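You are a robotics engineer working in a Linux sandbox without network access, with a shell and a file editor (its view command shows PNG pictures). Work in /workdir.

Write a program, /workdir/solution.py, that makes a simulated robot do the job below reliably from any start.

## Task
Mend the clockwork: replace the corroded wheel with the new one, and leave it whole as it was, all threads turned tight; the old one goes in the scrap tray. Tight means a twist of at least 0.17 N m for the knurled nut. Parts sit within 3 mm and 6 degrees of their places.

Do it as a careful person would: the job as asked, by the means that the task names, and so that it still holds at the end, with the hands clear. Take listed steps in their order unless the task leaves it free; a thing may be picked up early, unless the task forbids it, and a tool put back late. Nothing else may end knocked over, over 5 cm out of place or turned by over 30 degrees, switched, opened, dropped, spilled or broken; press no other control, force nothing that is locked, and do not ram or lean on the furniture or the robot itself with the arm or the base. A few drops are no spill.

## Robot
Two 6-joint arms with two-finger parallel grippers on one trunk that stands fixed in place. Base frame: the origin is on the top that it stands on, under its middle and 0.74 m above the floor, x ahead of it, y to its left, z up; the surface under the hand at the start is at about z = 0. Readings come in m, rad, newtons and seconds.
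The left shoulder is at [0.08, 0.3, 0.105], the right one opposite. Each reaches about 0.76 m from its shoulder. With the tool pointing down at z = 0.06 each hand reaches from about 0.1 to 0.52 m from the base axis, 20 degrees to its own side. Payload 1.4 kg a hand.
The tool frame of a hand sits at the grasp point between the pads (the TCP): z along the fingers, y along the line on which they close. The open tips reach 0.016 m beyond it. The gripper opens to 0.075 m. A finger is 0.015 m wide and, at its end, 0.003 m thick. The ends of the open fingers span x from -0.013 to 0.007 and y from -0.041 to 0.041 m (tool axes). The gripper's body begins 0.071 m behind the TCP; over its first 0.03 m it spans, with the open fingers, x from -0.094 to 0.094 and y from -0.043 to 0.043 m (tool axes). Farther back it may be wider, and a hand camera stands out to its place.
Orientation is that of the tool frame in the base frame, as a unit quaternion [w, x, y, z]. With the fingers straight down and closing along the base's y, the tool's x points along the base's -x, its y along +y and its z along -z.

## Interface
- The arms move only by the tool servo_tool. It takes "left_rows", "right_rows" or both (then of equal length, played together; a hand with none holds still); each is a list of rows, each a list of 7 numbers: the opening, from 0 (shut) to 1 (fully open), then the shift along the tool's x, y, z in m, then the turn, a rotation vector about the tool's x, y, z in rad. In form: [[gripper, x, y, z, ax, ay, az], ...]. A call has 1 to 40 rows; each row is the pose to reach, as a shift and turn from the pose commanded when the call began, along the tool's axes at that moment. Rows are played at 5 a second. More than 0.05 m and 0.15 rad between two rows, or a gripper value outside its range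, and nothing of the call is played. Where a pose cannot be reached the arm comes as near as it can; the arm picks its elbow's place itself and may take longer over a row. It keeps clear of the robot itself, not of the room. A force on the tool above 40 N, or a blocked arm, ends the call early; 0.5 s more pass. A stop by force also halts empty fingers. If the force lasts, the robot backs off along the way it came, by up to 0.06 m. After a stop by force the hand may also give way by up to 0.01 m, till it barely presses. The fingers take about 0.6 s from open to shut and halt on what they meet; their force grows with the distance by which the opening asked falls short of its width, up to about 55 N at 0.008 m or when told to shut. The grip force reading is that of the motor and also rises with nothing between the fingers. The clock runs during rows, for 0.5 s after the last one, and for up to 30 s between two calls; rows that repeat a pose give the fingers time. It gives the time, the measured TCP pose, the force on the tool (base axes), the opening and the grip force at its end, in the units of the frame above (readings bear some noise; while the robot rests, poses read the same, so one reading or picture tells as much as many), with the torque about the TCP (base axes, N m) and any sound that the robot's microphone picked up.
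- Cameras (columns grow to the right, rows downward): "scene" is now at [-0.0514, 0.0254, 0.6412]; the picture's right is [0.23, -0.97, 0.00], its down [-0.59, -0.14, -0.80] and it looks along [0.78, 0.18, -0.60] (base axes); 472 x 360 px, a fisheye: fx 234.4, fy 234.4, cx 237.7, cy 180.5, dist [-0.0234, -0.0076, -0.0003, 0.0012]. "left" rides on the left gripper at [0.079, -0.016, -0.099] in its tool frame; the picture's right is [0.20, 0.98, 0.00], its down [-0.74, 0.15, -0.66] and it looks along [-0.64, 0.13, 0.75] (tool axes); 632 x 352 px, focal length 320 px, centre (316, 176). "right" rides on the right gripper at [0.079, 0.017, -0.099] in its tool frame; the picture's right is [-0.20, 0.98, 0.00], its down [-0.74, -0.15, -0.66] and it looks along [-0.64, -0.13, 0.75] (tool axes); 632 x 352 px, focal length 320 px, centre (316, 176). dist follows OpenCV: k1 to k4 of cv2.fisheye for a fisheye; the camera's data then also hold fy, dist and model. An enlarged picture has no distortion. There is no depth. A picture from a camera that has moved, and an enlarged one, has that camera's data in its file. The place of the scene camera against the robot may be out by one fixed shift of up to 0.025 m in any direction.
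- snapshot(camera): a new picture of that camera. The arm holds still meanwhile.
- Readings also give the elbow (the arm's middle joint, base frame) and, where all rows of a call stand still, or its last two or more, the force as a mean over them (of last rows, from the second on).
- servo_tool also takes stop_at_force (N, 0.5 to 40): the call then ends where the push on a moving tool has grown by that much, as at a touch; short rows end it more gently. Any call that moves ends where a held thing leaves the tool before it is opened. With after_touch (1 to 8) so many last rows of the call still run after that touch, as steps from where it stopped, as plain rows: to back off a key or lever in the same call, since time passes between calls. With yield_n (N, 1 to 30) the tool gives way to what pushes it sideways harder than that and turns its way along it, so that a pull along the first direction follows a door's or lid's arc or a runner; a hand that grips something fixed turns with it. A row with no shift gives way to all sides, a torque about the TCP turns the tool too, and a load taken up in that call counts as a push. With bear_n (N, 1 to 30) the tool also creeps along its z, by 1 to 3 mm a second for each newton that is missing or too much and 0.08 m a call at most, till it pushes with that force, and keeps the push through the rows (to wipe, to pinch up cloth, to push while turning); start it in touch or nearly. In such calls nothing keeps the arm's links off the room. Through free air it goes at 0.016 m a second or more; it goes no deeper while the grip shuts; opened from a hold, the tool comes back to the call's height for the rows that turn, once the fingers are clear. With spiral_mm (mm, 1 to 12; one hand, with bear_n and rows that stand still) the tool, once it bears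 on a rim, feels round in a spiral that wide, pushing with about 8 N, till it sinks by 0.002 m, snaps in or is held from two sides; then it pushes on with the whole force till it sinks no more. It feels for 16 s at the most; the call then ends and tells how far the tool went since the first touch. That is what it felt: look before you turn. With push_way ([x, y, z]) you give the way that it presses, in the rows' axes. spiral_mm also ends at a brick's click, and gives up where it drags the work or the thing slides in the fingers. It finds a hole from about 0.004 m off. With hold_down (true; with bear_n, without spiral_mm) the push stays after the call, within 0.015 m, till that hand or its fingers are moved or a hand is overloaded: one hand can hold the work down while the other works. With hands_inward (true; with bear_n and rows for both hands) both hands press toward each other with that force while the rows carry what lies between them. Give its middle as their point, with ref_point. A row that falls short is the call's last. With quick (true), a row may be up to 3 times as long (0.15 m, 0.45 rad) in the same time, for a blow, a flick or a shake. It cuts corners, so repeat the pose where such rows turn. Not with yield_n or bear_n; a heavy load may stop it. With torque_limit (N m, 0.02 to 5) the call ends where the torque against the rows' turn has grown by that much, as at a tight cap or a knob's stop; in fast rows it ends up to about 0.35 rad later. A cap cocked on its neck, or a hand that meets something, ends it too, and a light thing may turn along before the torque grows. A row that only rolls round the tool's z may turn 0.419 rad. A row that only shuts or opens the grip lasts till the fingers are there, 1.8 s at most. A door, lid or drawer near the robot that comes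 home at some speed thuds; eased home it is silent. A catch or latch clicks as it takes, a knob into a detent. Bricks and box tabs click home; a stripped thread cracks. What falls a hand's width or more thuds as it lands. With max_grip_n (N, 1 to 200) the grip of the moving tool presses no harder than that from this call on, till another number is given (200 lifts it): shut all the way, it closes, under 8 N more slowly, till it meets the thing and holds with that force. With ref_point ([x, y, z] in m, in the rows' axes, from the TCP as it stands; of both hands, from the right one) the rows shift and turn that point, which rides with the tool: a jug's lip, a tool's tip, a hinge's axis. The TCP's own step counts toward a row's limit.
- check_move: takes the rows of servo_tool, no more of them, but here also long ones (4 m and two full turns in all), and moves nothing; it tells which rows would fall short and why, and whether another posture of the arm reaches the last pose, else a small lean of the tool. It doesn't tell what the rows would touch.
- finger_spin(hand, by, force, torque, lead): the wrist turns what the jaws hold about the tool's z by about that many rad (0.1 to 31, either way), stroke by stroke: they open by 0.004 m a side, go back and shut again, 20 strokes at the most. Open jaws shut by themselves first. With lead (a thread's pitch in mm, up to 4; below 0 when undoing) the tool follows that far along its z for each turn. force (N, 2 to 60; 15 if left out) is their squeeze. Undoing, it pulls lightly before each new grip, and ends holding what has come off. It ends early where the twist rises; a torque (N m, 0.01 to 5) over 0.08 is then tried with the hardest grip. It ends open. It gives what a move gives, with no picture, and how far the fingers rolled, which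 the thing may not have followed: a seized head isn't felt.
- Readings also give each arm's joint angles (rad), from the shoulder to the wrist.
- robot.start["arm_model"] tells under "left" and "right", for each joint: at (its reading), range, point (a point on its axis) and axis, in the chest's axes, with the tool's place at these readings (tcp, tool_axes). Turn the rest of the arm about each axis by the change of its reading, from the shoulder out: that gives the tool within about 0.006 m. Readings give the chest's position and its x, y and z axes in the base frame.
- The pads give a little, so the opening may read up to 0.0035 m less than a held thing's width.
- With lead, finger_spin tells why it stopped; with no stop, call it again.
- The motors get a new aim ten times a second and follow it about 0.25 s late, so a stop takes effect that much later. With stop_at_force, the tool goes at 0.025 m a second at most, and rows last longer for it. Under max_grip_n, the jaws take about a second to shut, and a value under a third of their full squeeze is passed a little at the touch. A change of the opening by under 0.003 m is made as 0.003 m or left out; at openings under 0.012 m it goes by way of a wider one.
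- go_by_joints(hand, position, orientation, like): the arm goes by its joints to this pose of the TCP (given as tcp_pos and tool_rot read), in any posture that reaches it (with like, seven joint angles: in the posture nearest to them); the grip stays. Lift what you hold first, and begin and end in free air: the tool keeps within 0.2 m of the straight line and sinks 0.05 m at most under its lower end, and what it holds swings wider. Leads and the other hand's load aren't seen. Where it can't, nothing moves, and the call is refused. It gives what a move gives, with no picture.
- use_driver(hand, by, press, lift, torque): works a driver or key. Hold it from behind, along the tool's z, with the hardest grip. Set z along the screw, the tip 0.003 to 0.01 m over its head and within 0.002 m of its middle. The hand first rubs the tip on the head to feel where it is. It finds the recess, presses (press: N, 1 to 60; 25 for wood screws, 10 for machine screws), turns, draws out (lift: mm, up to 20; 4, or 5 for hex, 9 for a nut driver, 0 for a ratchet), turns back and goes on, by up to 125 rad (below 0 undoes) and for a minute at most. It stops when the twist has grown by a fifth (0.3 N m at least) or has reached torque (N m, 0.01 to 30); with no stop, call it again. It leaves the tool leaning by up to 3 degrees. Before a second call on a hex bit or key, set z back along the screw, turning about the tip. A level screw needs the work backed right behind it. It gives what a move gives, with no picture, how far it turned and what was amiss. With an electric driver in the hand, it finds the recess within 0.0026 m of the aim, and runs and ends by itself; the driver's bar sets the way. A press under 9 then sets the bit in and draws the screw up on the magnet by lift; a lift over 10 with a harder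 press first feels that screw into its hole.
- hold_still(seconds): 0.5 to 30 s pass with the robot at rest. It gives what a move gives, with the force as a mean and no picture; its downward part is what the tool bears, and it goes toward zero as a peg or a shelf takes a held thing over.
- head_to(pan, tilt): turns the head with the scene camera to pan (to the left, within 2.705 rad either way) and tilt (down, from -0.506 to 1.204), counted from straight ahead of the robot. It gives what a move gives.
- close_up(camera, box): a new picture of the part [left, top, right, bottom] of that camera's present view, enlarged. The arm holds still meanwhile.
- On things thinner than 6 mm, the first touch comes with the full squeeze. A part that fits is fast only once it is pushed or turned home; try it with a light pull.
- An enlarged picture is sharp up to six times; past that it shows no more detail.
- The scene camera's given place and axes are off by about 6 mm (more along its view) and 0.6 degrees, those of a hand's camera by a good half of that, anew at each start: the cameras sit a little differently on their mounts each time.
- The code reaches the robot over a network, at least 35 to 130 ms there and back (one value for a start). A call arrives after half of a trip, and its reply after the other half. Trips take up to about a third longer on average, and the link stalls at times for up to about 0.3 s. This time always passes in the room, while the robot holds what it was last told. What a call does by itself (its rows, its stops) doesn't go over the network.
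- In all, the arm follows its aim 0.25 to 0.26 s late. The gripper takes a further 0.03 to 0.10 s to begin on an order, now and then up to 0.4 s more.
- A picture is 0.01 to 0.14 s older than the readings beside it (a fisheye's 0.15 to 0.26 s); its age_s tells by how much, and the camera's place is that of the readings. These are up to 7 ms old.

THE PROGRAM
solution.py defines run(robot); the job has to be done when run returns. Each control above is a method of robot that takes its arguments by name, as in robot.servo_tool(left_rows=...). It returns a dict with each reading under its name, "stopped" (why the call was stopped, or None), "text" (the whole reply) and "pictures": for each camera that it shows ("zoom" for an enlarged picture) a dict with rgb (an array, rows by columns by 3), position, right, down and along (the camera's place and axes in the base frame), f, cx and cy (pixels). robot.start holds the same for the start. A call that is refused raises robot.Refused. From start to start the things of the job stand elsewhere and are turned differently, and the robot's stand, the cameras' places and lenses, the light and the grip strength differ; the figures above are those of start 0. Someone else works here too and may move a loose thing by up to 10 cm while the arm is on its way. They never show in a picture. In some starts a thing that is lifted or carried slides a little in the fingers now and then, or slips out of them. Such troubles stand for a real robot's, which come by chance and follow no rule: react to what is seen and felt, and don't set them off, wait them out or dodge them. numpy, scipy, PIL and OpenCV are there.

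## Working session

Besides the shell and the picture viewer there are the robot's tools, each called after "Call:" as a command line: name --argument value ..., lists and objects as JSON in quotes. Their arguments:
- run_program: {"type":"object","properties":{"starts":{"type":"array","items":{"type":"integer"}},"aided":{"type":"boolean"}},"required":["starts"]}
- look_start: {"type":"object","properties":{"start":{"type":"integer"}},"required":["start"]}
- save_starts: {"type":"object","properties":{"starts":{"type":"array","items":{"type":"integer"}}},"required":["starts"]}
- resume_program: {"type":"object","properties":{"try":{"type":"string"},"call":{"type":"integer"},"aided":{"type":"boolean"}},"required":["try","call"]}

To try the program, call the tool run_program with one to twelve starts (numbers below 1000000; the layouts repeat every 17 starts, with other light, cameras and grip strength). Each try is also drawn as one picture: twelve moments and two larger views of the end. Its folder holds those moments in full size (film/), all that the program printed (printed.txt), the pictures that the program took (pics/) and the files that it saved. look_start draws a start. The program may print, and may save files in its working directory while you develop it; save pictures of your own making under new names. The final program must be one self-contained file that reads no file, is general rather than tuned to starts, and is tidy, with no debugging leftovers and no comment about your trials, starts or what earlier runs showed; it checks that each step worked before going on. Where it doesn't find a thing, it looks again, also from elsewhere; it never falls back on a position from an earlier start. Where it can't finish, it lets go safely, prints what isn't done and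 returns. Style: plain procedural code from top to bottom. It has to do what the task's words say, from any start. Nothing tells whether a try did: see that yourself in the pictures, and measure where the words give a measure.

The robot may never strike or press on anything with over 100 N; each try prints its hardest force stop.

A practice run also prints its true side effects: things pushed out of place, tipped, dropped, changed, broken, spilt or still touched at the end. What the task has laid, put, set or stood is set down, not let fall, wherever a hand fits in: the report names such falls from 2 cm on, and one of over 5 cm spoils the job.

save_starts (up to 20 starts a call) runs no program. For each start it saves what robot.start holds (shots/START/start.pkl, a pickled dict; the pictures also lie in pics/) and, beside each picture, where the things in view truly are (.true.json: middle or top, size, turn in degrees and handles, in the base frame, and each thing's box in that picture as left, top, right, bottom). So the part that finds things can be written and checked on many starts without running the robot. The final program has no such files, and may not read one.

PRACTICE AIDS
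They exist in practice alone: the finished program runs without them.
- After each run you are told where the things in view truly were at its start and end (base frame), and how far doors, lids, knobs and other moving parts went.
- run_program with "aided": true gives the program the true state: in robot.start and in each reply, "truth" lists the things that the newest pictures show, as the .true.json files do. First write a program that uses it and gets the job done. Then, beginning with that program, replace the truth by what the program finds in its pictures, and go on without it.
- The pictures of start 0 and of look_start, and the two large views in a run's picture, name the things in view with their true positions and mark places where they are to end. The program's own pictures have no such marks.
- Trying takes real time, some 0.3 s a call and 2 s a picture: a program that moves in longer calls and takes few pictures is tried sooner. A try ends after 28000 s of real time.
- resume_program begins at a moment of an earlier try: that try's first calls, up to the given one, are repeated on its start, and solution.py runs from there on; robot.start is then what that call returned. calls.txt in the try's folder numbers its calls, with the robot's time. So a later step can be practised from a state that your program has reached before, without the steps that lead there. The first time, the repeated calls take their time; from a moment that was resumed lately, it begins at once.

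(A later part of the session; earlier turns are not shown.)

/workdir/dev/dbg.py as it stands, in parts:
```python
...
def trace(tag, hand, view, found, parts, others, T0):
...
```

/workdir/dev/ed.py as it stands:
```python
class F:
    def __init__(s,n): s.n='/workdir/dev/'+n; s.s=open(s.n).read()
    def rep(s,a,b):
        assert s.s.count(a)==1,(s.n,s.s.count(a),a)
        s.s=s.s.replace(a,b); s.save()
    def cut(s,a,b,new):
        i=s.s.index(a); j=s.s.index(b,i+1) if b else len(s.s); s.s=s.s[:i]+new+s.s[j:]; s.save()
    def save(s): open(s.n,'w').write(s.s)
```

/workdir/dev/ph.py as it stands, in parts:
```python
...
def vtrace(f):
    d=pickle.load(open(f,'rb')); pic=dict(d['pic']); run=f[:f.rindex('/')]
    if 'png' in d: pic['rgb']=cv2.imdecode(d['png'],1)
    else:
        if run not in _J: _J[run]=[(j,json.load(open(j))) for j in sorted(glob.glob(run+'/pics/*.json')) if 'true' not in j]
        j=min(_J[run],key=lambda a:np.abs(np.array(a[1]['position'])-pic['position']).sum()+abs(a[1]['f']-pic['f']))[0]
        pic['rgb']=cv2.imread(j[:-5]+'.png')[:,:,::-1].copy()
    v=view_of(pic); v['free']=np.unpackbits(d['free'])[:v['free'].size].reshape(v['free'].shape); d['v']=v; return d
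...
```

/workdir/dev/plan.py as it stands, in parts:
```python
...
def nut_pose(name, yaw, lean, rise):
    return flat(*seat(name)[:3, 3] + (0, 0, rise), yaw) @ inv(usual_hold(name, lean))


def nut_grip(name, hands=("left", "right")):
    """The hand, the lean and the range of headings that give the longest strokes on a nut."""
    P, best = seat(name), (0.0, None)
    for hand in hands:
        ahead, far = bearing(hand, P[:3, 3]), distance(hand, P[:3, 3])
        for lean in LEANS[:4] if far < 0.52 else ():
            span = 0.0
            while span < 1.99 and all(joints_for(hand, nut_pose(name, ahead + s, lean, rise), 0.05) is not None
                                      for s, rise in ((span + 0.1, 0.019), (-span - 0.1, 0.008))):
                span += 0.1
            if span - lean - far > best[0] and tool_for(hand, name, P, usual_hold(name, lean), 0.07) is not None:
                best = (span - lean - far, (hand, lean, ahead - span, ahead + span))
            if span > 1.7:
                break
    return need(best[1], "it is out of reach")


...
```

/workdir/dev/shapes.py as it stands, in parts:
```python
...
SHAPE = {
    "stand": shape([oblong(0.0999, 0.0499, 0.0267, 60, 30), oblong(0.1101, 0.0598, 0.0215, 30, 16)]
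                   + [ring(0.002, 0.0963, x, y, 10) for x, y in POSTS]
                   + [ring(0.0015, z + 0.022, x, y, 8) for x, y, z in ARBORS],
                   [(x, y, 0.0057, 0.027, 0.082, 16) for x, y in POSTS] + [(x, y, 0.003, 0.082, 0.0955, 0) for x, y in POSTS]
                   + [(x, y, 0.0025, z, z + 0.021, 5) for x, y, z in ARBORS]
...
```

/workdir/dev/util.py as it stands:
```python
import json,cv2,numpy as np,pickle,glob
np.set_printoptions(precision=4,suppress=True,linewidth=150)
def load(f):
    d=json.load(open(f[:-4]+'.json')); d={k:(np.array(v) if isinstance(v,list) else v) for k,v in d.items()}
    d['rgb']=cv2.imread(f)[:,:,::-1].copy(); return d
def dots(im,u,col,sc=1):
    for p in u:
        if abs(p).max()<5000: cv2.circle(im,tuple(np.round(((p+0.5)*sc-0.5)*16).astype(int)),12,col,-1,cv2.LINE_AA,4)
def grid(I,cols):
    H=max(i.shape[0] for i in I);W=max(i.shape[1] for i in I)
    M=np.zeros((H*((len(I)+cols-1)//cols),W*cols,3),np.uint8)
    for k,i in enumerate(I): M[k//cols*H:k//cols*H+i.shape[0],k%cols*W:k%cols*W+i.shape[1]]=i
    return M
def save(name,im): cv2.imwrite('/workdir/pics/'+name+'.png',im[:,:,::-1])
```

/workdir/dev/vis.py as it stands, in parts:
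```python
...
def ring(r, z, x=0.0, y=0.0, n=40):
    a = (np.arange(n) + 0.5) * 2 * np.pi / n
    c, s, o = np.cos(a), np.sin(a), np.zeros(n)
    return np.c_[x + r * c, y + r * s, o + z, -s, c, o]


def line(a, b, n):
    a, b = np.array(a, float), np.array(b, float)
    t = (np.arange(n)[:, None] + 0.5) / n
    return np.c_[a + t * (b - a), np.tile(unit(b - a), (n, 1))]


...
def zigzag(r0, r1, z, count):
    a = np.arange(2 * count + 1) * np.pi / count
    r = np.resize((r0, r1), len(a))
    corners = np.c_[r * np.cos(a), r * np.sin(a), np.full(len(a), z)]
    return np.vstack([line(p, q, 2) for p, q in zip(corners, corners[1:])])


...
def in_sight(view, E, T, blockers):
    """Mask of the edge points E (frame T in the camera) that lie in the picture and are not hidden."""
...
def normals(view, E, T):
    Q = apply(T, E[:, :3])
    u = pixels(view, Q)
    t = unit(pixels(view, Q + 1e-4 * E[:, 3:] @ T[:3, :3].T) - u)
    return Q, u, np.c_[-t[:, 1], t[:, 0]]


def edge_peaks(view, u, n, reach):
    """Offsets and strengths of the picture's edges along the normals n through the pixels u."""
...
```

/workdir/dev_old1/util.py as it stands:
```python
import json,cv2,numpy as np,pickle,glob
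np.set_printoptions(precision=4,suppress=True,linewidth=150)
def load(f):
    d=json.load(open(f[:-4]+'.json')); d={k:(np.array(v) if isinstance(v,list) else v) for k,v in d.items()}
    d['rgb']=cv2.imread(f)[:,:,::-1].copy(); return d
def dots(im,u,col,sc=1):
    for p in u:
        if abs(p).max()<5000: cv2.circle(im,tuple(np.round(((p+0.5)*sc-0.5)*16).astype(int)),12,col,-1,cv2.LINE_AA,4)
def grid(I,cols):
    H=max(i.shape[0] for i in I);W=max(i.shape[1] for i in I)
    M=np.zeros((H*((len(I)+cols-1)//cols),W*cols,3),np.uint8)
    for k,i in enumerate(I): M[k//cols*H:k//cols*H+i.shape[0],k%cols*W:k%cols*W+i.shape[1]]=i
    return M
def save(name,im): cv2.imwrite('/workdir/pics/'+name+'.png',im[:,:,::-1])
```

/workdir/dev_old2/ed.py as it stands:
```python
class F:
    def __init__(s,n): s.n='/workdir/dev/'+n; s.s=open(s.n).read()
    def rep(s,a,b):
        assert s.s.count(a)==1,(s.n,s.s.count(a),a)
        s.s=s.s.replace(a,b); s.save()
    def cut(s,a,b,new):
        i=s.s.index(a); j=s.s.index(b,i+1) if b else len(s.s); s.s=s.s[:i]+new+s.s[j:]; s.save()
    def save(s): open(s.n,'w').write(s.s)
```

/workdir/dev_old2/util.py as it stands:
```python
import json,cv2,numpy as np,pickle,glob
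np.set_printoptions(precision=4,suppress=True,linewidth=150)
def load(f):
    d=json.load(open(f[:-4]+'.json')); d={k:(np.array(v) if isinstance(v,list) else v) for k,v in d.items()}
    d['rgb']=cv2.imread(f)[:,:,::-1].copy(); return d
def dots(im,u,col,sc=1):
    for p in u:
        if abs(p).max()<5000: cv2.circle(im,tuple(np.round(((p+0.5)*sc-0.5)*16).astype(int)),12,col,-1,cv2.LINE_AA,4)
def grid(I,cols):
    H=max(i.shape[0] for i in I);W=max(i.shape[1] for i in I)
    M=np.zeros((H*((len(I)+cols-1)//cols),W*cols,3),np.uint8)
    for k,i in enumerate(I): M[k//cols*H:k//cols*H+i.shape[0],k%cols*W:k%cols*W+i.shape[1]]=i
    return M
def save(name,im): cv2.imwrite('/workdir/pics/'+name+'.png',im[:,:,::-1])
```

```bash
cd /workdir/dev; python3 - <<'E'
from ed import F
F('plan.py').rep('''nut_pose(name, ahead + s, lean, rise), 0.05) is not None
                                      for s, rise in ((span + 0.1, 0.019), (-span - 0.1, 0.008))):''','''nut_pose(name, ahead + s, lean, rise), margin) is not None
                                      for s, rise, margin in ((span + 0.1, 0.02, 0.01), (-span - 0.1, 0.008, 0.05))):''')
E
OMP_NUM_THREADS=1 python3 t_plan.py | cut -c1-36 | tr '\n' ';'; ./mk e14.py
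```

```text
 0 [0.21 0.09] l0.00 4.0 l0.00 4.0 l; 1 [ 0.2  -0.02] l0.00 4.0 l0.15 4.0; 2 [ 0.08 -0.16] l0.00 4.0 l0.30 2.2; 3 [ 0.35 -0.21] l0.00 4.0 r0.00 4.0; 4 [ 0.11 -0.07] l0.00 4.0 l0.15 4.0; 5 [0.17 0.  ] l0.00 4.0 l0.00 4.0 l; 6 [ 0.18 -0.24] l0.00 4.0 r0.00 4.0; 7 [ 0.28 -0.31] l0.00 4.0 r0.00 4.0; 8 [ 0.3  -0.28] r0.00 4.0 r0.00 4.0; 9 [ 0.26 -0.01] l0.00 4.0 l0.00 4.0;10 [ 0.24 -0.36] l0.00 4.0 r0.00 4.0;11 [ 0.13 -0.15] l0.00 4.0 l0.00 4.0;12 [ 0.37 -0.22] l0.00 4.0 r0.00 4.0;13 [0.22 0.28] l0.00 4.0 l0.15 2.6 l;14 [0.15 0.04] l0.00 4.0 l0.15 4.0 l;15 [ 0.19 -0.09] l0.00 4.0 l0.00 4.0;16 [ 0.22 -0.31] l0.00 4.0 r0.00 4.0;
```

Call:
run_program --starts '[41,42,43,44,45,46,48,49]' --aided true

```text
start 41: the program ran to its end; ended at 306 s after 198 calls; force stops 0; side effects: movement worn was dropped, not set down; picture: runs/022_start41/film.png
truly, at the start (base frame, m): movement stand middle [0.23, 0.073, 0.048], turned -108.0 degrees; spring barrel middle [0.253, 0.108, 0.043], turned -108.0 degrees; third wheel middle [0.229, 0.049, 0.059], turned -108.0 degrees; escape wheel middle [0.205, 0.025, 0.066], turned -108.0 degrees; new wheel middle [0.283, -0.309, 0.025], turned -169.0 degrees; dial bridge middle [0.23, 0.073, 0.09], turned -108.0 degrees; knurled nut middle [0.256, 0.157, 0.091], turned -108.0 degrees; knurled nut middle [0.203, -0.011, 0.091], turned -108.0 degrees; corroded wheel middle [0.221, 0.085, 0.052], turned -108.0 degrees; movement scrap top [0.445, 0.28, 0.004], turned -90.0 degrees; scrap tray middle [0.445, 0.28, 0.011], turned -90.0 degrees; peg board middle [0.277, -0.276, 0.012], turned -120.0 degrees; dinner candle middle [0.45, 0.45, 0.038], turned -90.0 degrees; short candle cup middle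 [0.34, 0.465, 0.018], turned -90.0 degrees; dinner candle middle [0.45, 0.51, 0.038], turned -90.0 degrees; lens board middle [0.35, -0.51, 0.037], turned 0.0 degrees
truly, at the end (base frame, m): movement stand middle [0.23, 0.073, 0.048], turned -108.0 degrees; spring barrel middle [0.253, 0.108, 0.043], turned -108.0 degrees; third wheel middle [0.344, -0.254, 0.013], turned 162.0 degrees; escape wheel middle [0.187, 0.205, 0.014], turned -60.0 degrees; new wheel middle [0.181, -0.048, 0.018], turned -98.0 degrees; knurled nut middle [0.323, -0.162, 0.007], turned -33.0 degrees; knurled nut middle [0.435, 0.064, 0.007], turned 155.0 degrees; corroded wheel middle [0.137, 0.157, 0.013], turned -75.0 degrees; movement scrap top [0.445, 0.28, 0.004], turned -90.0 degrees; eye hood middle [0.249, -0.51, 0.031], turned 0.0 degrees; dividing fin middle [0.24, -0.65, 0.03], turned -90.0 degrees; lens board middle [0.35, -0.51, 0.037], turned 0.0 degrees; drip pan middle [0.24, 0.461, 0.005], turned -90.0 degrees; peg board middle [0.277, -0.277, 0.012], turned -120.0 degrees; card carrier middle [0.44, -0.51, 0.029], turned 0.0 degrees; drip pan middle [0.24, 0.543, 0.005], turned -90.0 degrees

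start 42: the program ran to its end; ended at 2438 s after 1992 calls; force stops 4, the hardest at 40 N; side effects: none; picture: runs/022_start42/film.png
truly, at the start (base frame, m): movement stand middle [0.251, -0.053, 0.048], turned -8.0 degrees; spring barrel middle [0.212, -0.036, 0.043], turned -8.0 degrees; new wheel middle [0.302, -0.279, 0.013], turned 131.0 degrees; dial bridge middle [0.251, -0.053, 0.09], turned -8.0 degrees; knurled nut middle [0.163, -0.041, 0.091], turned -8.0 degrees; knurled nut middle [0.338, -0.065, 0.091], turned -8.0 degrees; corroded wheel middle [0.24, -0.064, 0.052], turned -8.0 degrees; movement scrap top [0.445, 0.18, 0.004], turned -90.0 degrees; dinner candle middle [0.45, 0.35, 0.038], turned -90.0 degrees; short candle cup middle [0.34, 0.365, 0.018], turned -90.0 degrees; dinner candle middle [0.45, 0.41, 0.038], turned -90.0 degrees; candle holder block middle [0.45, 0.41, 0.011], turned -90.0 degrees; scrap tray middle [0.445, 0.18, 0.011], turned -90.0 degrees; peg board middle [0.33, -0.375, 0.012], turned -90.0 degrees; short candle cup middle [0.34, 0.44, 0.018], turned -90.0 degrees; dinner candle middle [0.45, 0.47, 0.038], turned -90.0 degrees
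truly, at the end (base frame, m): movement stand middle [0.251, -0.053, 0.048], turned -8.0 degrees; spring barrel middle [0.213, -0.036, 0.043], turned -8.0 degrees; third wheel middle [0.275, -0.05, 0.059], turned -8.0 degrees; escape wheel middle [0.302, -0.069, 0.066], turned -8.0 degrees; new wheel middle [0.302, -0.279, 0.013], turned 131.0 degrees; dial bridge middle [0.251, -0.052, 0.09], turned -8.0 degrees; knurled nut middle [0.29, -0.059, 0.092], turned 114.0 degrees; knurled nut middle [0.244, 0.022, 0.012], turned 54.0 degrees; corroded wheel middle [0.24, -0.064, 0.052], turned -8.0 degrees; movement scrap top [0.445, 0.18, 0.004], turned -90.0 degrees; drip pan middle [0.24, 0.443, 0.005], turned -90.0 degrees; drip pan middle [0.24, 0.525, 0.005], turned -90.0 degrees; drip pan middle [0.24, 0.361, 0.005], turned -90.0 degrees; tall candle cup middle [0.34, 0.515, 0.023], turned -90.0 degrees; short candle cup middle [0.34, 0.44, 0.018], turned -90.0 degrees; short candle cup middle [0.34, 0.365, 0.018], turned -90.0 degrees
second nut: it is not where it was
second nut: it is nowhere to be seen
second nut: it is nowhere to be seen
second nut: it is nowhere to be seen
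second nut: it is nowhere to be seen
second nut: it is nowhere to be seen
second nut: it is nowhere to be seen
second nut: it is nowhere to be seen
bridge: the fingers do not get round it
bridge: the fingers do not get round it
bridge: the fingers do not get round it
bridge: the fingers do not get round it
bridge: the fingers do not get round it
bridge: the fingers do not get round it
bridge: the fingers do not get round it
bridge: the fingers do not get round it
escape wheel: something is in the way
escape wheel: something is in the way
escape wheel: something is in the way
escape wheel: something is in the way
escape wheel: something is in the way
escape wheel: something is in the way
escape wheel: something is in the way
escape wheel: something is in the way
third wheel: something is in the way
third wheel: something is in the way
third wheel: something is in the way
third wheel: something is in the way
third wheel: something is in the way
third wheel: something is in the way
third wheel: something is in the way
third wheel: something is in the way
old wheel: the arm was stopped
old wheel: something is in the way
old wheel: something is in the way
old wheel: the arm was stopped
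old wheel: something is in the way
old wheel: something is in the way
old wheel: the arm was stopped
old wheel: the arm was stopped
new wheel: it is not where it was
new wheel: it is nowhere to be seen
new wheel: it is nowhere to be seen
new wheel: it is nowhere to be seen
new wheel: it is nowhere to be seen
new wheel: it is nowhere to be seen
new wheel: it is nowhere to be seen
new wheel: it is nowhere to be seen

start 43: the program ran to its end; ended at 276 s after 184 calls; force stops 0; side effects: movement worn was dropped, not set down; picture: runs/022_start43/film.png
truly, at the start (base frame, m): movement stand middle [0.286, 0.308, 0.048], turned -94.0 degrees; spring barrel middle [0.301, 0.347, 0.043], turned -94.0 degrees; third wheel middle [0.291, 0.284, 0.059], turned -94.0 degrees; escape wheel middle [0.274, 0.256, 0.066], turned -94.0 degrees; new wheel middle [0.258, -0.007, 0.014], turned 112.0 degrees; dial bridge middle [0.286, 0.308, 0.09], turned -94.0 degrees; knurled nut middle [0.28, 0.221, 0.091], turned -94.0 degrees; corroded wheel middle [0.275, 0.318, 0.052], turned -94.0 degrees; movement scrap top [0.445, 0.53, 0.004], turned -90.0 degrees; lens board middle [0.35, -0.26, 0.037], turned 0.0 degrees; card carrier middle [0.44, -0.26, 0.029], turned 0.0 degrees; eye hood middle [0.249, -0.26, 0.031], turned 0.0 degrees; dividing fin middle [0.24, -0.4, 0.03], turned -90.0 degrees; leaflet middle [0.61, 0.164, 0.133], turned -90.0 degrees; scrap tray middle [0.445, 0.53, 0.011], turned -90.0 degrees; slide rail middle [0.48, -0.545, 0.011], turned -90.0 degrees
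truly, at the end (base frame, m): movement stand middle [0.286, 0.308, 0.048], turned -94.0 degrees; spring barrel middle [0.301, 0.348, 0.043], turned -94.0 degrees; third wheel middle [0.259, 0.109, 0.025], turned -98.0 degrees; escape wheel middle [0.35, 0.656, 0.014], turned -5.0 degrees; new wheel middle [0.338, 0.123, 0.013], turned -92.0 degrees; dial bridge middle [0.276, 0.159, 0.03], turned -68.0 degrees; knurled nut middle [0.274, 0.478, 0.007], turned 15.0 degrees; corroded wheel middle [0.293, 0.57, 0.013], turned -89.0 degrees; movement scrap top [0.445, 0.53, 0.004], turned -90.0 degrees; dividing fin middle [0.24, -0.4, 0.03], turned -90.0 degrees; scrap tray middle [0.445, 0.53, 0.011], turned -90.0 degrees; dinner candle middle [0.45, 0.7, 0.038], turned -90.0 degrees; eye hood middle [0.249, -0.26, 0.031], turned 0.0 degrees; drip pan middle [0.24, 0.793, 0.005], turned -90.0 degrees; candle holder block middle [0.45, 0.76, 0.011], turned -90.0 degrees; lens board middle [0.35, -0.26, 0.037], turned 0.0 degrees

start 44: the program ran to its end; ended at 1560 s after 1244 calls; force stops 0; side effects: movement third was dropped, not set down; movement center was dropped, not set down; movement dial was dropped, not set down; picture: runs/022_start44/film.png
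truly, at the start (base frame, m): movement stand middle [0.265, 0.042, 0.048], turned -51.0 degrees; spring barrel middle [0.249, 0.081, 0.043], turned -51.0 degrees; escape wheel middle [0.291, -0.005, 0.066], turned -51.0 degrees; new wheel middle [0.243, -0.364, 0.013], turned 160.0 degrees; dial bridge middle [0.265, 0.042, 0.09], turned -51.0 degrees; knurled nut middle [0.209, 0.11, 0.091], turned -51.0 degrees; knurled nut middle [0.32, -0.026, 0.091], turned -51.0 degrees; corroded wheel middle [0.25, 0.041, 0.052], turned -51.0 degrees; movement scrap top [0.445, 0.28, 0.004], turned -90.0 degrees; scrap tray middle [0.445, 0.28, 0.011], turned -90.0 degrees; peg board middle [0.33, -0.275, 0.012], turned -90.0 degrees; dinner candle middle [0.45, 0.45, 0.038], turned -90.0 degrees; short candle cup middle [0.34, 0.465, 0.018], turned -90.0 degrees; dinner candle middle [0.45, 0.51, 0.038], turned -90.0 degrees; lens board middle [0.35, -0.51, 0.037], turned 0.0 degrees; card carrier middle [0.44, -0.51, 0.029], turned 0.0 degrees
truly, at the end (base frame, m): movement stand middle [0.265, 0.042, 0.048], turned -51.0 degrees; spring barrel middle [0.249, 0.081, 0.043], turned -51.0 degrees; third wheel middle [0.396, 0.442, 0.014], turned -141.0 degrees; escape wheel middle [0.138, -0.027, 0.013], turned -28.0 degrees; new wheel middle [0.205, -0.029, 0.014], turned 80.0 degrees; dial bridge middle [0.383, -0.17, 0.008], turned -26.0 degrees; knurled nut middle [0.437, 0.155, 0.007], turned -117.0 degrees; corroded wheel middle [0.25, 0.041, 0.052], turned -51.0 degrees; movement scrap top [0.445, 0.28, 0.004], turned -90.0 degrees; eye hood middle [0.249, -0.51, 0.031], turned 0.0 degrees; lens board middle [0.35, -0.51, 0.037], turned 0.0 degrees; scrap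 tray middle [0.445, 0.28, 0.011], turned -90.0 degrees; peg board middle [0.33, -0.275, 0.012], turned -90.0 degrees; card carrier middle [0.44, -0.51, 0.029], turned 0.0 degrees; drip pan middle [0.24, 0.461, 0.005], turned -90.0 degrees; leaflet middle [0.586, -0.072, 0.133], turned -95.0 degrees
second nut: it is out of reach
old wheel: the arm was stopped
old wheel: it is nowhere to be seen
old wheel: it is nowhere to be seen
old wheel: it is nowhere to be seen
old wheel: it is nowhere to be seen
old wheel: it is nowhere to be seen
old wheel: it is nowhere to be seen
old wheel: it is nowhere to be seen

start 45: the program ran to its end; ended at 278 s after 193 calls; force stops 0; side effects: movement worn was dropped, not set down; picture: runs/022_start45/film.png
truly, at the start (base frame, m): movement stand middle [0.263, 0.078, 0.048], turned -147.0 degrees; third wheel middle [0.247, 0.06, 0.059], turned -147.0 degrees; escape wheel middle [0.213, 0.057, 0.066], turned -147.0 degrees; new wheel middle [0.134, -0.148, 0.013], turned -175.0 degrees; dial bridge middle [0.263, 0.078, 0.09], turned -147.0 degrees; knurled nut middle [0.337, 0.125, 0.091], turned -147.0 degrees; knurled nut middle [0.189, 0.031, 0.091], turned -147.0 degrees; corroded wheel middle [0.264, 0.093, 0.052], turned -147.0 degrees; movement scrap top [0.341, 0.293, 0.004], turned -7.0 degrees; lens board middle [0.35, -0.36, 0.037], turned 0.0 degrees; scrap tray middle [0.341, 0.293, 0.011], turned -7.0 degrees; card carrier middle [0.44, -0.36, 0.029], turned 0.0 degrees; eye hood middle [0.249, -0.36, 0.031], turned 0.0 degrees; leaflet middle [0.556, 0.155, 0.133], turned -86.0 degrees; peg board middle [0.277, -0.135, 0.012], turned -114.0 degrees; short candle cup middle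 [0.34, 0.615, 0.018], turned -90.0 degrees
truly, at the end (base frame, m): movement stand middle [0.263, 0.078, 0.048], turned -147.0 degrees; spring barrel middle [0.303, 0.089, 0.043], turned -147.0 degrees; third wheel middle [0.418, 0.192, 0.013], turned 41.0 degrees; escape wheel middle [0.442, 0.124, 0.013], turned 171.0 degrees; new wheel middle [0.355, 0.493, 0.013], turned -83.0 degrees; dial bridge middle [0.176, -0.077, 0.019], turned -163.0 degrees; knurled nut middle [0.442, 0.202, 0.007], turned -64.0 degrees; knurled nut middle [0.318, -0.085, 0.007], turned 116.0 degrees; corroded wheel middle [0.229, 0.18, 0.014], turned 122.0 degrees; dividing fin middle [0.24, -0.5, 0.03], turned -90.0 degrees; scrap tray middle [0.341, 0.293, 0.011], turned -7.0 degrees; eye hood middle [0.249, -0.36, 0.031], turned 0.0 degrees; lens board middle [0.35, -0.36, 0.037], turned 0.0 degrees; leaflet middle [0.556, 0.155, 0.133], turned -86.0 degrees; card carrier middle [0.44, -0.36, 0.029], turned 0.0 degrees; drip pan middle [0.24, 0.611, 0.005], turned -90.0 degrees

start 46: the program ran to its end; ended at 1333 s after 1011 calls; force stops 0; side effects: movement worn was dropped, not set down; picture: runs/022_start46/film.png
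truly, at the start (base frame, m): movement stand middle [0.278, -0.018, 0.048], turned -81.0 degrees; spring barrel middle [0.284, 0.024, 0.043], turned -81.0 degrees; third wheel middle [0.287, -0.04, 0.059], turned -81.0 degrees; escape wheel middle [0.276, -0.072, 0.066], turned -81.0 degrees; new wheel middle [0.372, -0.224, 0.014], turned -46.0 degrees; dial bridge middle [0.278, -0.017, 0.09], turned -81.0 degrees; knurled nut middle [0.265, 0.07, 0.091], turned -81.0 degrees; knurled nut middle [0.291, -0.105, 0.091], turned -81.0 degrees; corroded wheel middle [0.264, -0.01, 0.052], turned -81.0 degrees; movement scrap top [0.445, 0.28, 0.004], turned -90.0 degrees; scrap tray middle [0.445, 0.28, 0.011], turned -90.0 degrees; peg board middle [0.343, -0.286, 0.012], turned -86.0 degrees; dinner candle middle [0.45, 0.45, 0.038], turned -90.0 degrees; short candle cup middle [0.34, 0.465, 0.018], turned -90.0 degrees; dinner candle middle [0.45, 0.51, 0.038], turned -90.0 degrees; lens board middle [0.35, -0.51, 0.037], turned 0.0 degrees
truly, at the end (base frame, m): movement stand middle [0.278, -0.018, 0.048], turned -81.0 degrees; spring barrel middle [0.284, 0.024, 0.043], turned -81.0 degrees; third wheel middle [0.407, -0.122, 0.013], turned -68.0 degrees; escape wheel middle [0.297, -0.167, 0.014], turned -147.0 degrees; new wheel middle [0.237, 0.007, 0.041], turned -42.0 degrees; dial bridge middle [0.234, 0.174, 0.008], turned -32.0 degrees; knurled nut middle [0.214, -0.112, 0.007], turned -156.0 degrees; corroded wheel middle [0.306, 0.123, 0.017], turned 2.0 degrees; eye hood middle [0.249, -0.51, 0.031], turned 0.0 degrees; scrap tray middle [0.445, 0.28, 0.011], turned -90.0 degrees; lens board middle [0.35, -0.51, 0.037], turned 0.0 degrees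; drip pan middle [0.24, 0.461, 0.005], turned -90.0 degrees; short candle cup middle [0.34, 0.465, 0.018], turned -90.0 degrees; peg board middle [0.343, -0.286, 0.012], turned -86.0 degrees; dinner candle middle [0.45, 0.45, 0.038], turned -90.0 degrees; card carrier middle [0.44, -0.51, 0.029], turned 0.0 degrees
first nut: the stand is not where it was
first nut: it is not where it was
first nut: it is nowhere to be seen
first nut: it is nowhere to be seen
first nut: it is nowhere to be seen
first nut: it is nowhere to be seen
first nut: it is nowhere to be seen
first nut: it is nowhere to be seen

start 48: the program ran to its end; ended at 271 s after 197 calls; force stops 0; side effects: movement worn was dropped, not set down; movement center was dropped, not set down; movement dial was dropped, not set down; movement third was dropped, not set down; picture: runs/022_start48/film.png
truly, at the start (base frame, m): movement stand middle [0.358, 0.195, 0.048], turned -62.0 degrees; spring barrel middle [0.35, 0.236, 0.043], turned -62.0 degrees; third wheel middle [0.374, 0.177, 0.059], turned -62.0 degrees; escape wheel middle [0.374, 0.144, 0.066], turned -62.0 degrees; new wheel middle [0.153, 0.037, 0.013], turned -31.0 degrees; dial bridge middle [0.358, 0.195, 0.09], turned -62.0 degrees; knurled nut middle [0.317, 0.273, 0.091], turned -62.0 degrees; knurled nut middle [0.399, 0.117, 0.091], turned -62.0 degrees; corroded wheel middle [0.343, 0.197, 0.052], turned -62.0 degrees; movement scrap top [0.395, 0.43, 0.004], turned -90.0 degrees; card carrier middle [0.39, -0.36, 0.029], turned 0.0 degrees; lens board middle [0.3, -0.36, 0.037], turned 0.0 degrees; scrap tray middle [0.395, 0.43, 0.011], turned -90.0 degrees; eye hood middle [0.199, -0.36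, 0.031], turned 0.0 degrees; peg board middle [0.28, -0.125, 0.012], turned -90.0 degrees; leaflet middle [0.596, 0.112, 0.133], turned -90.0 degrees
truly, at the end (base frame, m): movement stand middle [0.358, 0.195, 0.048], turned -62.0 degrees; spring barrel middle [0.35, 0.236, 0.043], turned -62.0 degrees; third wheel middle [0.397, 0.477, 0.018], turned 16.0 degrees; escape wheel middle [0.218, 0.164, 0.013], turned -68.0 degrees; new wheel middle [0.305, 0.313, 0.019], turned 4.0 degrees; dial bridge middle [0.27, -0.001, 0.008], turned -165.0 degrees; knurled nut middle [0.33, 0.354, 0.007], turned 172.0 degrees; corroded wheel middle [0.359, 0.548, 0.014], turned 174.0 degrees; movement scrap top [0.396, 0.43, 0.004], turned -90.0 degrees; dividing fin middle [0.19, -0.5, 0.03], turned -90.0 degrees; scrap tray middle [0.396, 0.43, 0.011], turned -90.0 degrees; dinner candle middle [0.401, 0.6, 0.038], turned -90.0 degrees; eye hood middle [0.199, -0.36, 0.031], turned 0.0 degrees; drip pan middle [0.19, 0.611, 0.005], turned -90.0 degrees; candle holder block middle [0.4, 0.66, 0.011], turned -90.0 degrees; drip pan middle [0.19, 0.693, 0.005], turned -90.0 degrees
bridge: the arm fell short

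start 49: the program ran to its end; ended at 289 s after 196 calls; force stops 0; side effects: movement worn was dropped, not set down; picture: runs/022_start49/film.png
truly, at the start (base frame, m): movement stand middle [0.203, 0.06, 0.048], turned -21.0 degrees; spring barrel middle [0.17, 0.085, 0.043], turned -21.0 degrees; escape wheel middle [0.249, 0.033, 0.066], turned -21.0 degrees; new wheel middle [0.191, -0.094, 0.013], turned 62.0 degrees; dial bridge middle [0.203, 0.06, 0.09], turned -21.0 degrees; knurled nut middle [0.12, 0.091, 0.091], turned -21.0 degrees; knurled nut middle [0.285, 0.029, 0.091], turned -21.0 degrees; corroded wheel middle [0.19, 0.052, 0.052], turned -21.0 degrees; movement scrap top [0.445, 0.28, 0.004], turned -90.0 degrees; scrap tray middle [0.445, 0.28, 0.011], turned -90.0 degrees; peg board middle [0.323, -0.191, 0.012], turned -98.0 degrees; dinner candle middle [0.45, 0.45, 0.038], turned -90.0 degrees; short candle cup middle [0.34, 0.465, 0.018], turned -90.0 degrees; dinner candle middle [0.45, 0.51, 0.038], turned -90.0 degrees; lens board middle [0.35, -0.51, 0.037], turned 0.0 degrees; card carrier middle [0.44, -0.51, 0.029], turned 0.0 degrees
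truly, at the end (base frame, m): movement stand middle [0.203, 0.06, 0.048], turned -21.0 degrees; spring barrel middle [0.169, 0.085, 0.043], turned -21.0 degrees; third wheel middle [0.351, 0.189, 0.014], turned 139.0 degrees; escape wheel middle [0.368, 0.238, 0.014], turned 169.0 degrees; new wheel middle [0.164, 0.033, 0.041], turned 71.0 degrees; dial bridge middle [0.275, 0.264, 0.008], turned 42.0 degrees; knurled nut middle [0.359, 0.039, 0.007], turned -99.0 degrees; corroded wheel middle [0.288, 0.186, 0.014], turned 5.0 degrees; eye hood middle [0.249, -0.51, 0.031], turned 0.0 degrees; dividing fin middle [0.24, -0.65, 0.03], turned -90.0 degrees; lens board middle [0.35, -0.51, 0.037], turned 0.0 degrees; drip pan middle [0.24, 0.461, 0.005], turned -90.0 degrees; short candle cup middle [0.34, 0.465, 0.018], turned -90.0 degrees; dinner candle middle [0.451, 0.45, 0.038], turned -89.0 degrees; drip pan middle [0.24, 0.543, 0.005], turned -90.0 degrees; card carrier middle [0.44, -0.51, 0.029], turned 0.0 degrees
```

```bash
cd /workdir/runs; for s in 42 46 44 48; do echo "== $s"; grep -m1 -B14 -A1 MISHAP 022_start$s/trace.txt | cut -c1-190; done
```

```text
== 42
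[57 108s] height 1.1 right stand-frame [ 92.   -3.9 105. ] lag [ 0.5 -2.6 -3. ] tilt [-7.5  3.2] q6 -1.92 F [5.6 3.9 0.8] M [-0.01  0.05 -0.04] w 0.0236
[58 114s] height 1.7 right stand-frame [ 92.3  -4.1 105.9] lag [ 0.7 -2.8 -2.8] tilt [-7.6  3.7] q6 -1.92 F [4.4 4.3 1.8] M [-0.19  0.19 -0.04] w 0.0238
[59 119s] height 2.3 right stand-frame [ 92.5  -4.3 105.9] lag [ 0.9 -3.1 -3.3] tilt [-7.5  3.4] q6 -1.93 F [3.5 3.2 1. ] M [-0.14  0.06 -0.05] w 0.0239
[60 125s] height 2.9 right stand-frame [ 93.   -4.8 106.8] lag [ 1.3 -3.6 -3. ] tilt [-7.5  3.3] q6 -1.92 F [ 3.9  4.  -0.7] M [-0.03 -0.19 -0.08] w 0.0236
[61 130s] height 3.5 right stand-frame [ 92.1  -4.  107.1] lag [ 0.5 -2.7 -3.3] tilt [-7.5  3.2] q6 -1.92 F [-3.2 -2.8  0.5] M [ 0.02 -0.06 -0.06] w 0.0236
[62 136s] height 4.1 right stand-frame [ 92.2  -3.6 108.1] lag [ 0.7 -2.4 -2.9] tilt [-7.4  3.2] q6 -1.92 F [5.2 3.2 1. ] M [-0.01  0.06 -0.05] w 0.0236
[63 142s] height 4.7 right stand-frame [ 92.5  -3.9 108.6] lag [ 0.9 -2.7 -3.1] tilt [-7.4  3.4] q6 -1.93 F [ 0.  -0.9  0.2] M [-0.07 -0.02 -0.06] w 0.0236
[64 147s] height 5.3 right stand-frame [ 92.9  -4.3 109.1] lag [ 1.3 -3.1 -3.2] tilt [-7.5  3.3] q6 -1.92 F [-1.9 -1.8  0.2] M [-0.06  0.05 -0.06] w 0.0239
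[65 153s] height 5.9 right stand-frame [ 93.7  -4.7 109.9] lag [ 2.  -3.6 -3. ] tilt [-7.2  3.1] q6 -1.92 F [2.6 2.7 1.4] M [-0.04  0.05 -0.06] w 0.0238
[66 159s] height 6.5 right stand-frame [ 92.7  -4.3 110.8] lag [ 1.1 -3.1 -2.7] tilt [-7.6  3.4] q6 -1.93 F [-1.7 -2.4 -0.3] M [ 0.02 -0.01 -0.03] w 0.0236
[67 164s] height 7.1 right stand-frame [ 92.5  -3.7 111.3] lag [ 0.9 -2.5 -2.8] tilt [-7.5  3.4] q6 -1.92 F [-1.2 -2.6 -0.2] M [ 0.01 -0.02 -0.07] w 0.0236
[68 165s] pull right stand-frame [ 92.9  -2.5 117.6] lag [ 1.6 -1.3 -2.4] tilt [-7.3  3.7] q6 -1.92 F [3.  2.  0.6] M [-0.05 -0.01 -0.04] w 0.0236
[69 165s] v017 stand right s 0.49 n 720 d [-1.7 -1.4  0.8] [-0.4 -0.1  0.3]
[70 165s] v018 second nut  s 0.36 n 185 d [1.  1.5 2.5] [-1.2  0.6  0.7]
[70 165s] MISHAP second nut it is not where it was
[82 174s] v019 head stand  s 0.70 n 800 d [-2.  -0.5 -0.3] [  -0.7   -0.3 -179.7]
== 46
[27 28s] nut [-0.3  0.3  0.7]
[28 33s] height 1.4 left stand-frame [-86.1  -4.2 104.3] lag [-3.1 -0.6 -3.7] tilt [-1.   0.4] q6 1.80 F [ 0.1 -1.6 -0.6] M [-0.27 -0.27 -0.06] w 0.0236
[29 38s] height 2.0 left stand-frame [-86.1  -4.1 104.3] lag [-3.  -0.6 -4.3] tilt [-1.2  0.1] q6 1.80 F [-1.2 -0.6 -1.9] M [-0.29 -0.45 -0.04] w 0.0239
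[30 44s] height 2.6 left stand-frame [-86.3  -4.1 105.2] lag [-3.  -0.4 -4.1] tilt [-0.8  0.4] q6 1.81 F [ 1.5 -1.5 -0.6] M [-0.33 -0.33 -0.1 ] w 0.0236
[31 50s] height 3.3 left stand-frame [-86.5  -3.9 105.8] lag [-2.8 -0.2 -4.1] tilt [-0.9  0.3] q6 1.81 F [ 1.1 -0.8 -4.8] M [-0.05  0.02 -0.07] w 0.0239
[32 55s] height 3.9 left stand-frame [-86.8  -3.5 106.5] lag [-2.5  0.2 -4. ] tilt [-0.9  0.3] q6 1.81 F [ 2.9 -2.4  0.4] M [ 0.04  0.01 -0.07] w 0.0239
[33 61s] height 4.5 left stand-frame [-86.4  -3.7 107.4] lag [-2.6 -0.2 -3.8] tilt [-1.   0.5] q6 1.80 F [ 3.3 -3.2 -0.4] M [ 0.03 -0.02 -0.07] w 0.0239
[34 66s] height 5.2 left stand-frame [-86.1  -4.2 108.4] lag [-3.1 -0.6 -3.4] tilt [-1.1  0.2] q6 1.80 F [-0.5 -0.1  2.3] M [-0.14 -0.28 -0.08] w 0.0236
[35 72s] height 5.8 left stand-frame [-85.8  -4.4 108.9] lag [-3.2 -0.9 -3.7] tilt [-0.9  0.2] q6 1.81 F [ 1.6 -2.9 -0.1] M [-0.19 -0.22 -0.1 ] w 0.0236
[36 78s] height 6.5 left stand-frame [-86.5  -3.5 109.4] lag [-2.5 -0.1 -3.7] tilt [-1.1  0.3] q6 1.80 F [ 1.2 -1.3 -0.2] M [-0.22 -0.3  -0.05] w 0.0236
[37 84s] height 7.1 left stand-frame [-85.6  -3.9 111.6] lag [-2.7 -1.  -2.1] tilt [-0.8  0.3] q6 1.81 F [ 0.5 -0.9  0.1] M [-0.06 -0.02 -0.06] w 0.0236
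[38 89s] height 7.7 left stand-frame [-86.5  -2.8 112.1] lag [-1.8  0.  -2. ] tilt [-0.9  0.4] q6 1.81 F [-0.5 -0.7 -1.1] M [-0.02 -0.07 -0.07] w 0.0236
[39 90s] pull left stand-frame [-86.4  -2.6 116.8] lag [-1.5 -0.2 -3.2] tilt [-0.5  0.1] q6 1.82 F [ 0.2 -0.7 -0.2] M [-0.03  0.04  0.  ] w 0.0236
[40 90s] v011 stand left s 0.43 n 332 d [-0.7 -1.   5.1] [-0.1 -1.6  0.2]
[40 90s] MISHAP first nut the stand is not where it was
[52 97s] v012 head stand  s 0.51 n 1328 d [0.4 1.6 0.1] [ -0.1   0.5 179.9]
== 44
[37 89s] v009 stand left s 0.48 n 399 d [-2.   2.7  2.5] [-1.1  0.8  0.5]
[38 89s] v010 first nut  s 0.84 n 177 d [ 0.5 -0.3  1. ] [ 1.7 -0.2 -0.2]
[38 89s] nut [ 0.1 -0.5 10.8]
[39 91s] shut on first nut left stand-frame [-85.9  -2.9 115.4] lag [ 0.9  1.7 -2.4] tilt [1.3 0.3] q6 1.89 F [-0.2 -0.2 -1. ] M [ 0.   -0.02 -0.03] w 0.0234
[41 92s] v011 first nut  s 0.86 n 176 d [ 1.2 -0.1 -0.2] [ 1.9 -0.5 11. ]
[44 97s] servo_tool heard: thud
[44 97s] dropped first nut [0.3632 0.1826 0.    ]
[48 105s] v012 stand right s 0.64 n 933 d [18.3 -5.2  1.1] [-0.6  1.6  4.1]
[50 110s] v013 stand right s 0.62 n 695 d [-1.2 -1.8 -0.8] [-0.2  0.1  0.4]
[52 111s] v014 stand right s 0.66 n 758 d [-0.2  0.2 -0.1] [ 0.   0.1 -0.1]
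[54 112s] v015 stand right s 0.67 n 794 d [-0.3  0.4  0.1] [-0.  0.  0.]
[55 112s] v016 stand right s 0.67 n 795 d [ 0.1  0.  -0. ] [-0.1 -0.  -0. ]
[56 112s] v017 second nut  s 0.76 n 264 d [ 0.1 -0.4  0.4] [-0.3  0.  -0. ]
[56 112s] nut [-0.2 -0.3  0.4]
[56 112s] MISHAP second nut it is out of reach
[59 115s] v018 stand right s 0.66 n 447 d [ 3.3 -1.1 -0.7] [-0.3 -0.1 -0.4]
== 48
[72 164s] v019 second nut  s 0.73 n 178 d [0.7 0.4 1.5] [0.2 1.6 6.7]
[72 164s] nut [ 0.7 -0.4 11.3]
[73 165s] shut on second nut left stand-frame [ 91.6   0.3 115.3] lag [-1.5  1.1 -5.4] tilt [0.5 1. ] q6 1.86 F [ 0.   1.  -1.5] M [-0.01 -0.03 -0.03] w 0.0232
[75 166s] v020 second nut  s 0.75 n 179 d [ 1.3  1.4 -0.1] [-0.   1.7 -4.3]
[78 171s] servo_tool heard: thud
[78 171s] dropped second nut [0.3366 0.0239 0.    ]
[80 173s] check_move every row is in reach
[80 173s] take bridge left [-0.002  -0.      0.0225  2.2214 -2.2214 -0.    ] aside 0.80
[82 175s] v021 stand left s 0.63 n 688 d [ 0.4  2.3 -1.1] [0.6 0.4 0.3]
[84 176s] v022 stand left s 0.62 n 653 d [ 0.4 -0.3 -0.2] [ 0.   0.1 -0.3]
[86 177s] v023 stand left s 0.62 n 653 d [-0.3  0.6 -0.1] [0. 0. 0.]
[90 181s] shut on bridge left stand-frame [ -0.2  -0.8 103.1] lag [-1.  -0.6 -1. ] tilt [ 0.  -0.1] q6 0.67 F [-0.2 -0.6  0.2] M [-0.03 -0.02 -0.03] w 0.0527
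[92 182s] v024 bridge  s 0.86 n 185 d [-0.3  0.5  0.6] [-1.4  0.1 -0.2]
[94 185s] servo_tool left hand out of reach, approached as far as the arm can: row 6 (row 6: the arm would meet the robot's body; short by 0.004 m and 0.017 rad)
[95 185s] MISHAP bridge the arm fell short
[97 189s] dropped bridge [ 0.2678 -0.0032  0.    ]
```

```bash
cd /workdir/dev; python3 - <<'E'
import cv2,numpy as np
from util import grid
I=[cv2.imread(f'/workdir/runs/022_start{s}/v{n:03d}.jpg') for s,n in ((42,17),(42,18),(46,11),(44,9))]
cv2.imwrite('/workdir/pics/m.png',grid(I,2))
E
grep -h " stand \(left\|right\) s" ../runs/022_start*/trace.txt ../runs/019*/trace.txt | awk '{print int($7*20)/20}' | sort | uniq -c | tr '\n' ';'; grep -B3 -A8 "v017" ../runs/022_start42/trace.txt | tail -8 | cut -c1-200;  grep -A6 "v011" ../runs/022_start46/trace.txt | cut -c1-200
```

```text
      1 0.4;      4 0.45;     42 0.5;    123 0.55;    240 0.6;    188 0.65;    119 0.7;     22 0.75;[70 165s] v018 second nut  s 0.36 n 185 d [1.  1.5 2.5] [-1.2  0.6  0.7]
[70 165s] MISHAP second nut it is not where it was
[82 174s] v019 head stand  s 0.70 n 800 d [-2.  -0.5 -0.3] [  -0.7   -0.3 -179.7]
[82 174s] search second nut last [ 0.3458 -0.0527  0.0948] suspects [[0.252, 0.034], [0.409, -0.062], [0.199, -0.033], [0.079, -0.356], [0.202, -0.476]]
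[83 174s] check_move every row is in reach
[87 189s] v020 stand left s 0.60 n 691 d [-15.4 -36.4   4.9] [-6.1 -2.9  0.8]
[88 189s] check_move every row is in reach
[91 198s] check_move every row is in reach
[40 90s] v011 stand left s 0.43 n 332 d [-0.7 -1.   5.1] [-0.1 -1.6  0.2]
[40 90s] MISHAP first nut the stand is not where it was
[52 97s] v012 head stand  s 0.51 n 1328 d [0.4 1.6 0.1] [ -0.1   0.5 179.9]
[54 106s] v013 stand left s 0.50 n 1144 d [-2.4  0.2 -0.6] [ 0.  -0.4  0.1]
[56 110s] v014 stand left s 0.49 n 1139 d [0.7 0.2 0.3] [-0.1  0.1 -0.1]
[58 115s] v015 stand left s 0.50 n 1145 d [0.6 0.  0.1] [-0.1  0.1  0.1]
[61 118s] v016 stand left s 0.50 n 1138 d [-0.4 -0.   0. ] [-0.1  0.1  0.1]
```

View /workdir/pics/m.png

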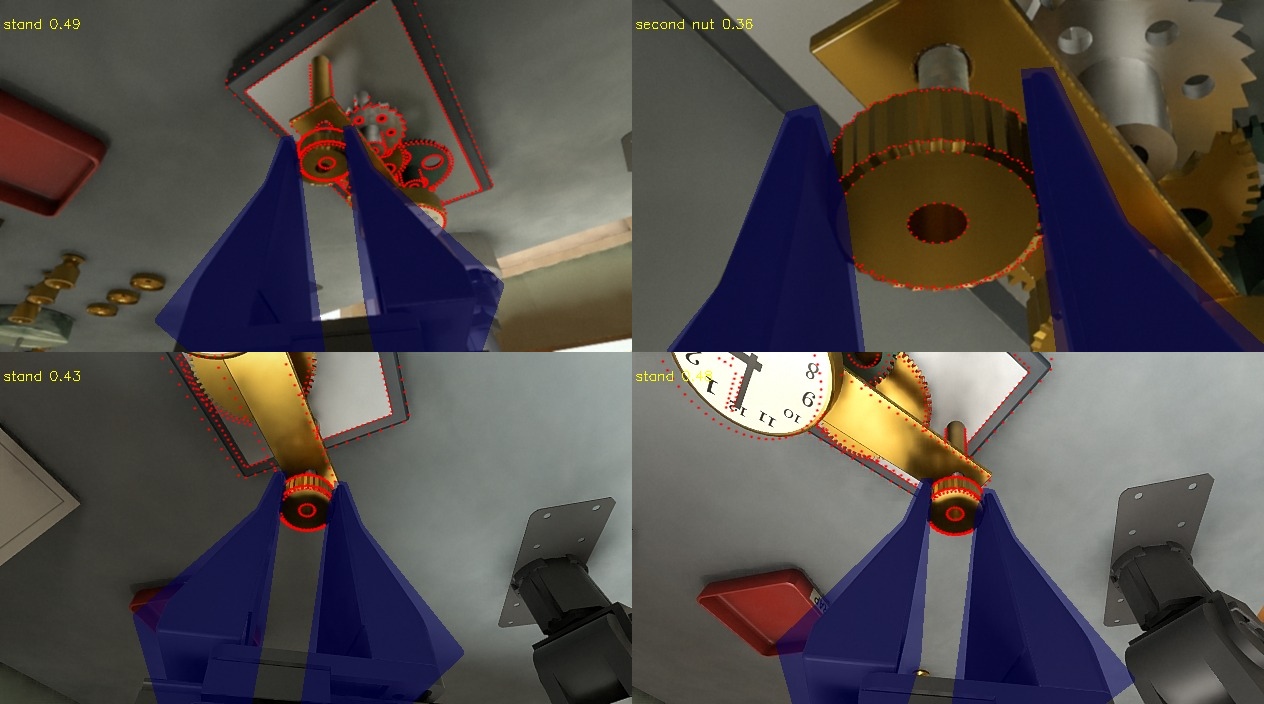

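```bash
cd /workdir/dev; cat > t_nut5.py <<'E'
from ph import *
import re
rows=[]
def hits(v,E,T,part):
    ok=in_sight(v,E,T,[(part,T,-0.0003)])
    if ok.sum()<3: return np.nan,0
    Q,u,n=normals(v,E[ok],T); o,s=edge_peaks(v,u,n,4); return (s*np.exp(-0.5*(o/1.05)**2)).max(1).mean(),ok.sum()
a=np.arange(64)*np.pi/32
G={'bore':ring(0.00335,0.013,n=20),'topring':ring(0.0112,0.013,n=44),'zz top':zigzag(0.01253,0.01203,0.0124,32),'zz low':zigzag(0.01253,0.01203,0.0045,32),
 'crest':np.vstack([line((.01253*np.cos(t),.01253*np.sin(t),.005),(.01253*np.cos(t),.01253*np.sin(t),.012),2) for t in a[::2]]),
 'groove':np.vstack([line((.01203*np.cos(t),.01203*np.sin(t),.005),(.01203*np.cos(t),.01203*np.sin(t),.012),2) for t in a[1::2]]),
 'ring top':ring(0.0123,0.0124,n=40),'ring low':ring(0.0123,0.0045,n=40)}
print(list(G))
for t in sorted(glob.glob('/workdir/runs/022_start*/trace.txt')):
    L=[m.group(1) for m in re.finditer(r'(v\d+) \w+ nut  s',open(t).read())][:7]
    for k in L:
        d=vtrace(t[:-9]+k+'.pkl'); T=d['found']['pose']; h=[hits(d['v'],E,T,SHAPE['first nut']) for E in G.values()]
        rows.append([x[0] for x in h])
        if d['found']['score']<0.62: print(t[-12:-10],k,'%.2f g%.4f'%(d['found']['score'],d['v']['grain']),' '.join('%.2f/%d'%x for x in h))
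R=np.array(rows); print(np.nanpercentile(R,(10,50,90),axis=0).round(2),len(R))
E
python3 t_nut5.py
```

```text
['bore', 'topring', 'zz top', 'zz low', 'crest', 'groove', 'ring top', 'ring low']
42 v018 0.36 g0.0080 0.78/20 0.54/37 0.21/87 0.45/46 0.16/20 0.20/22 0.33/27 0.54/15
46 v017 0.07 g0.0056 0.13/20 0.07/44 0.03/128 0.13/71 0.05/40 0.03/35 0.03/40 0.02/23
[[0.66 0.51 0.72 0.62 0.57 0.46 0.37 0.35]
 [0.86 0.63 0.8  0.74 0.69 0.61 0.45 0.42]
 [0.96 0.75 0.88 0.87 0.8  0.83 0.49 0.49]] 47
```

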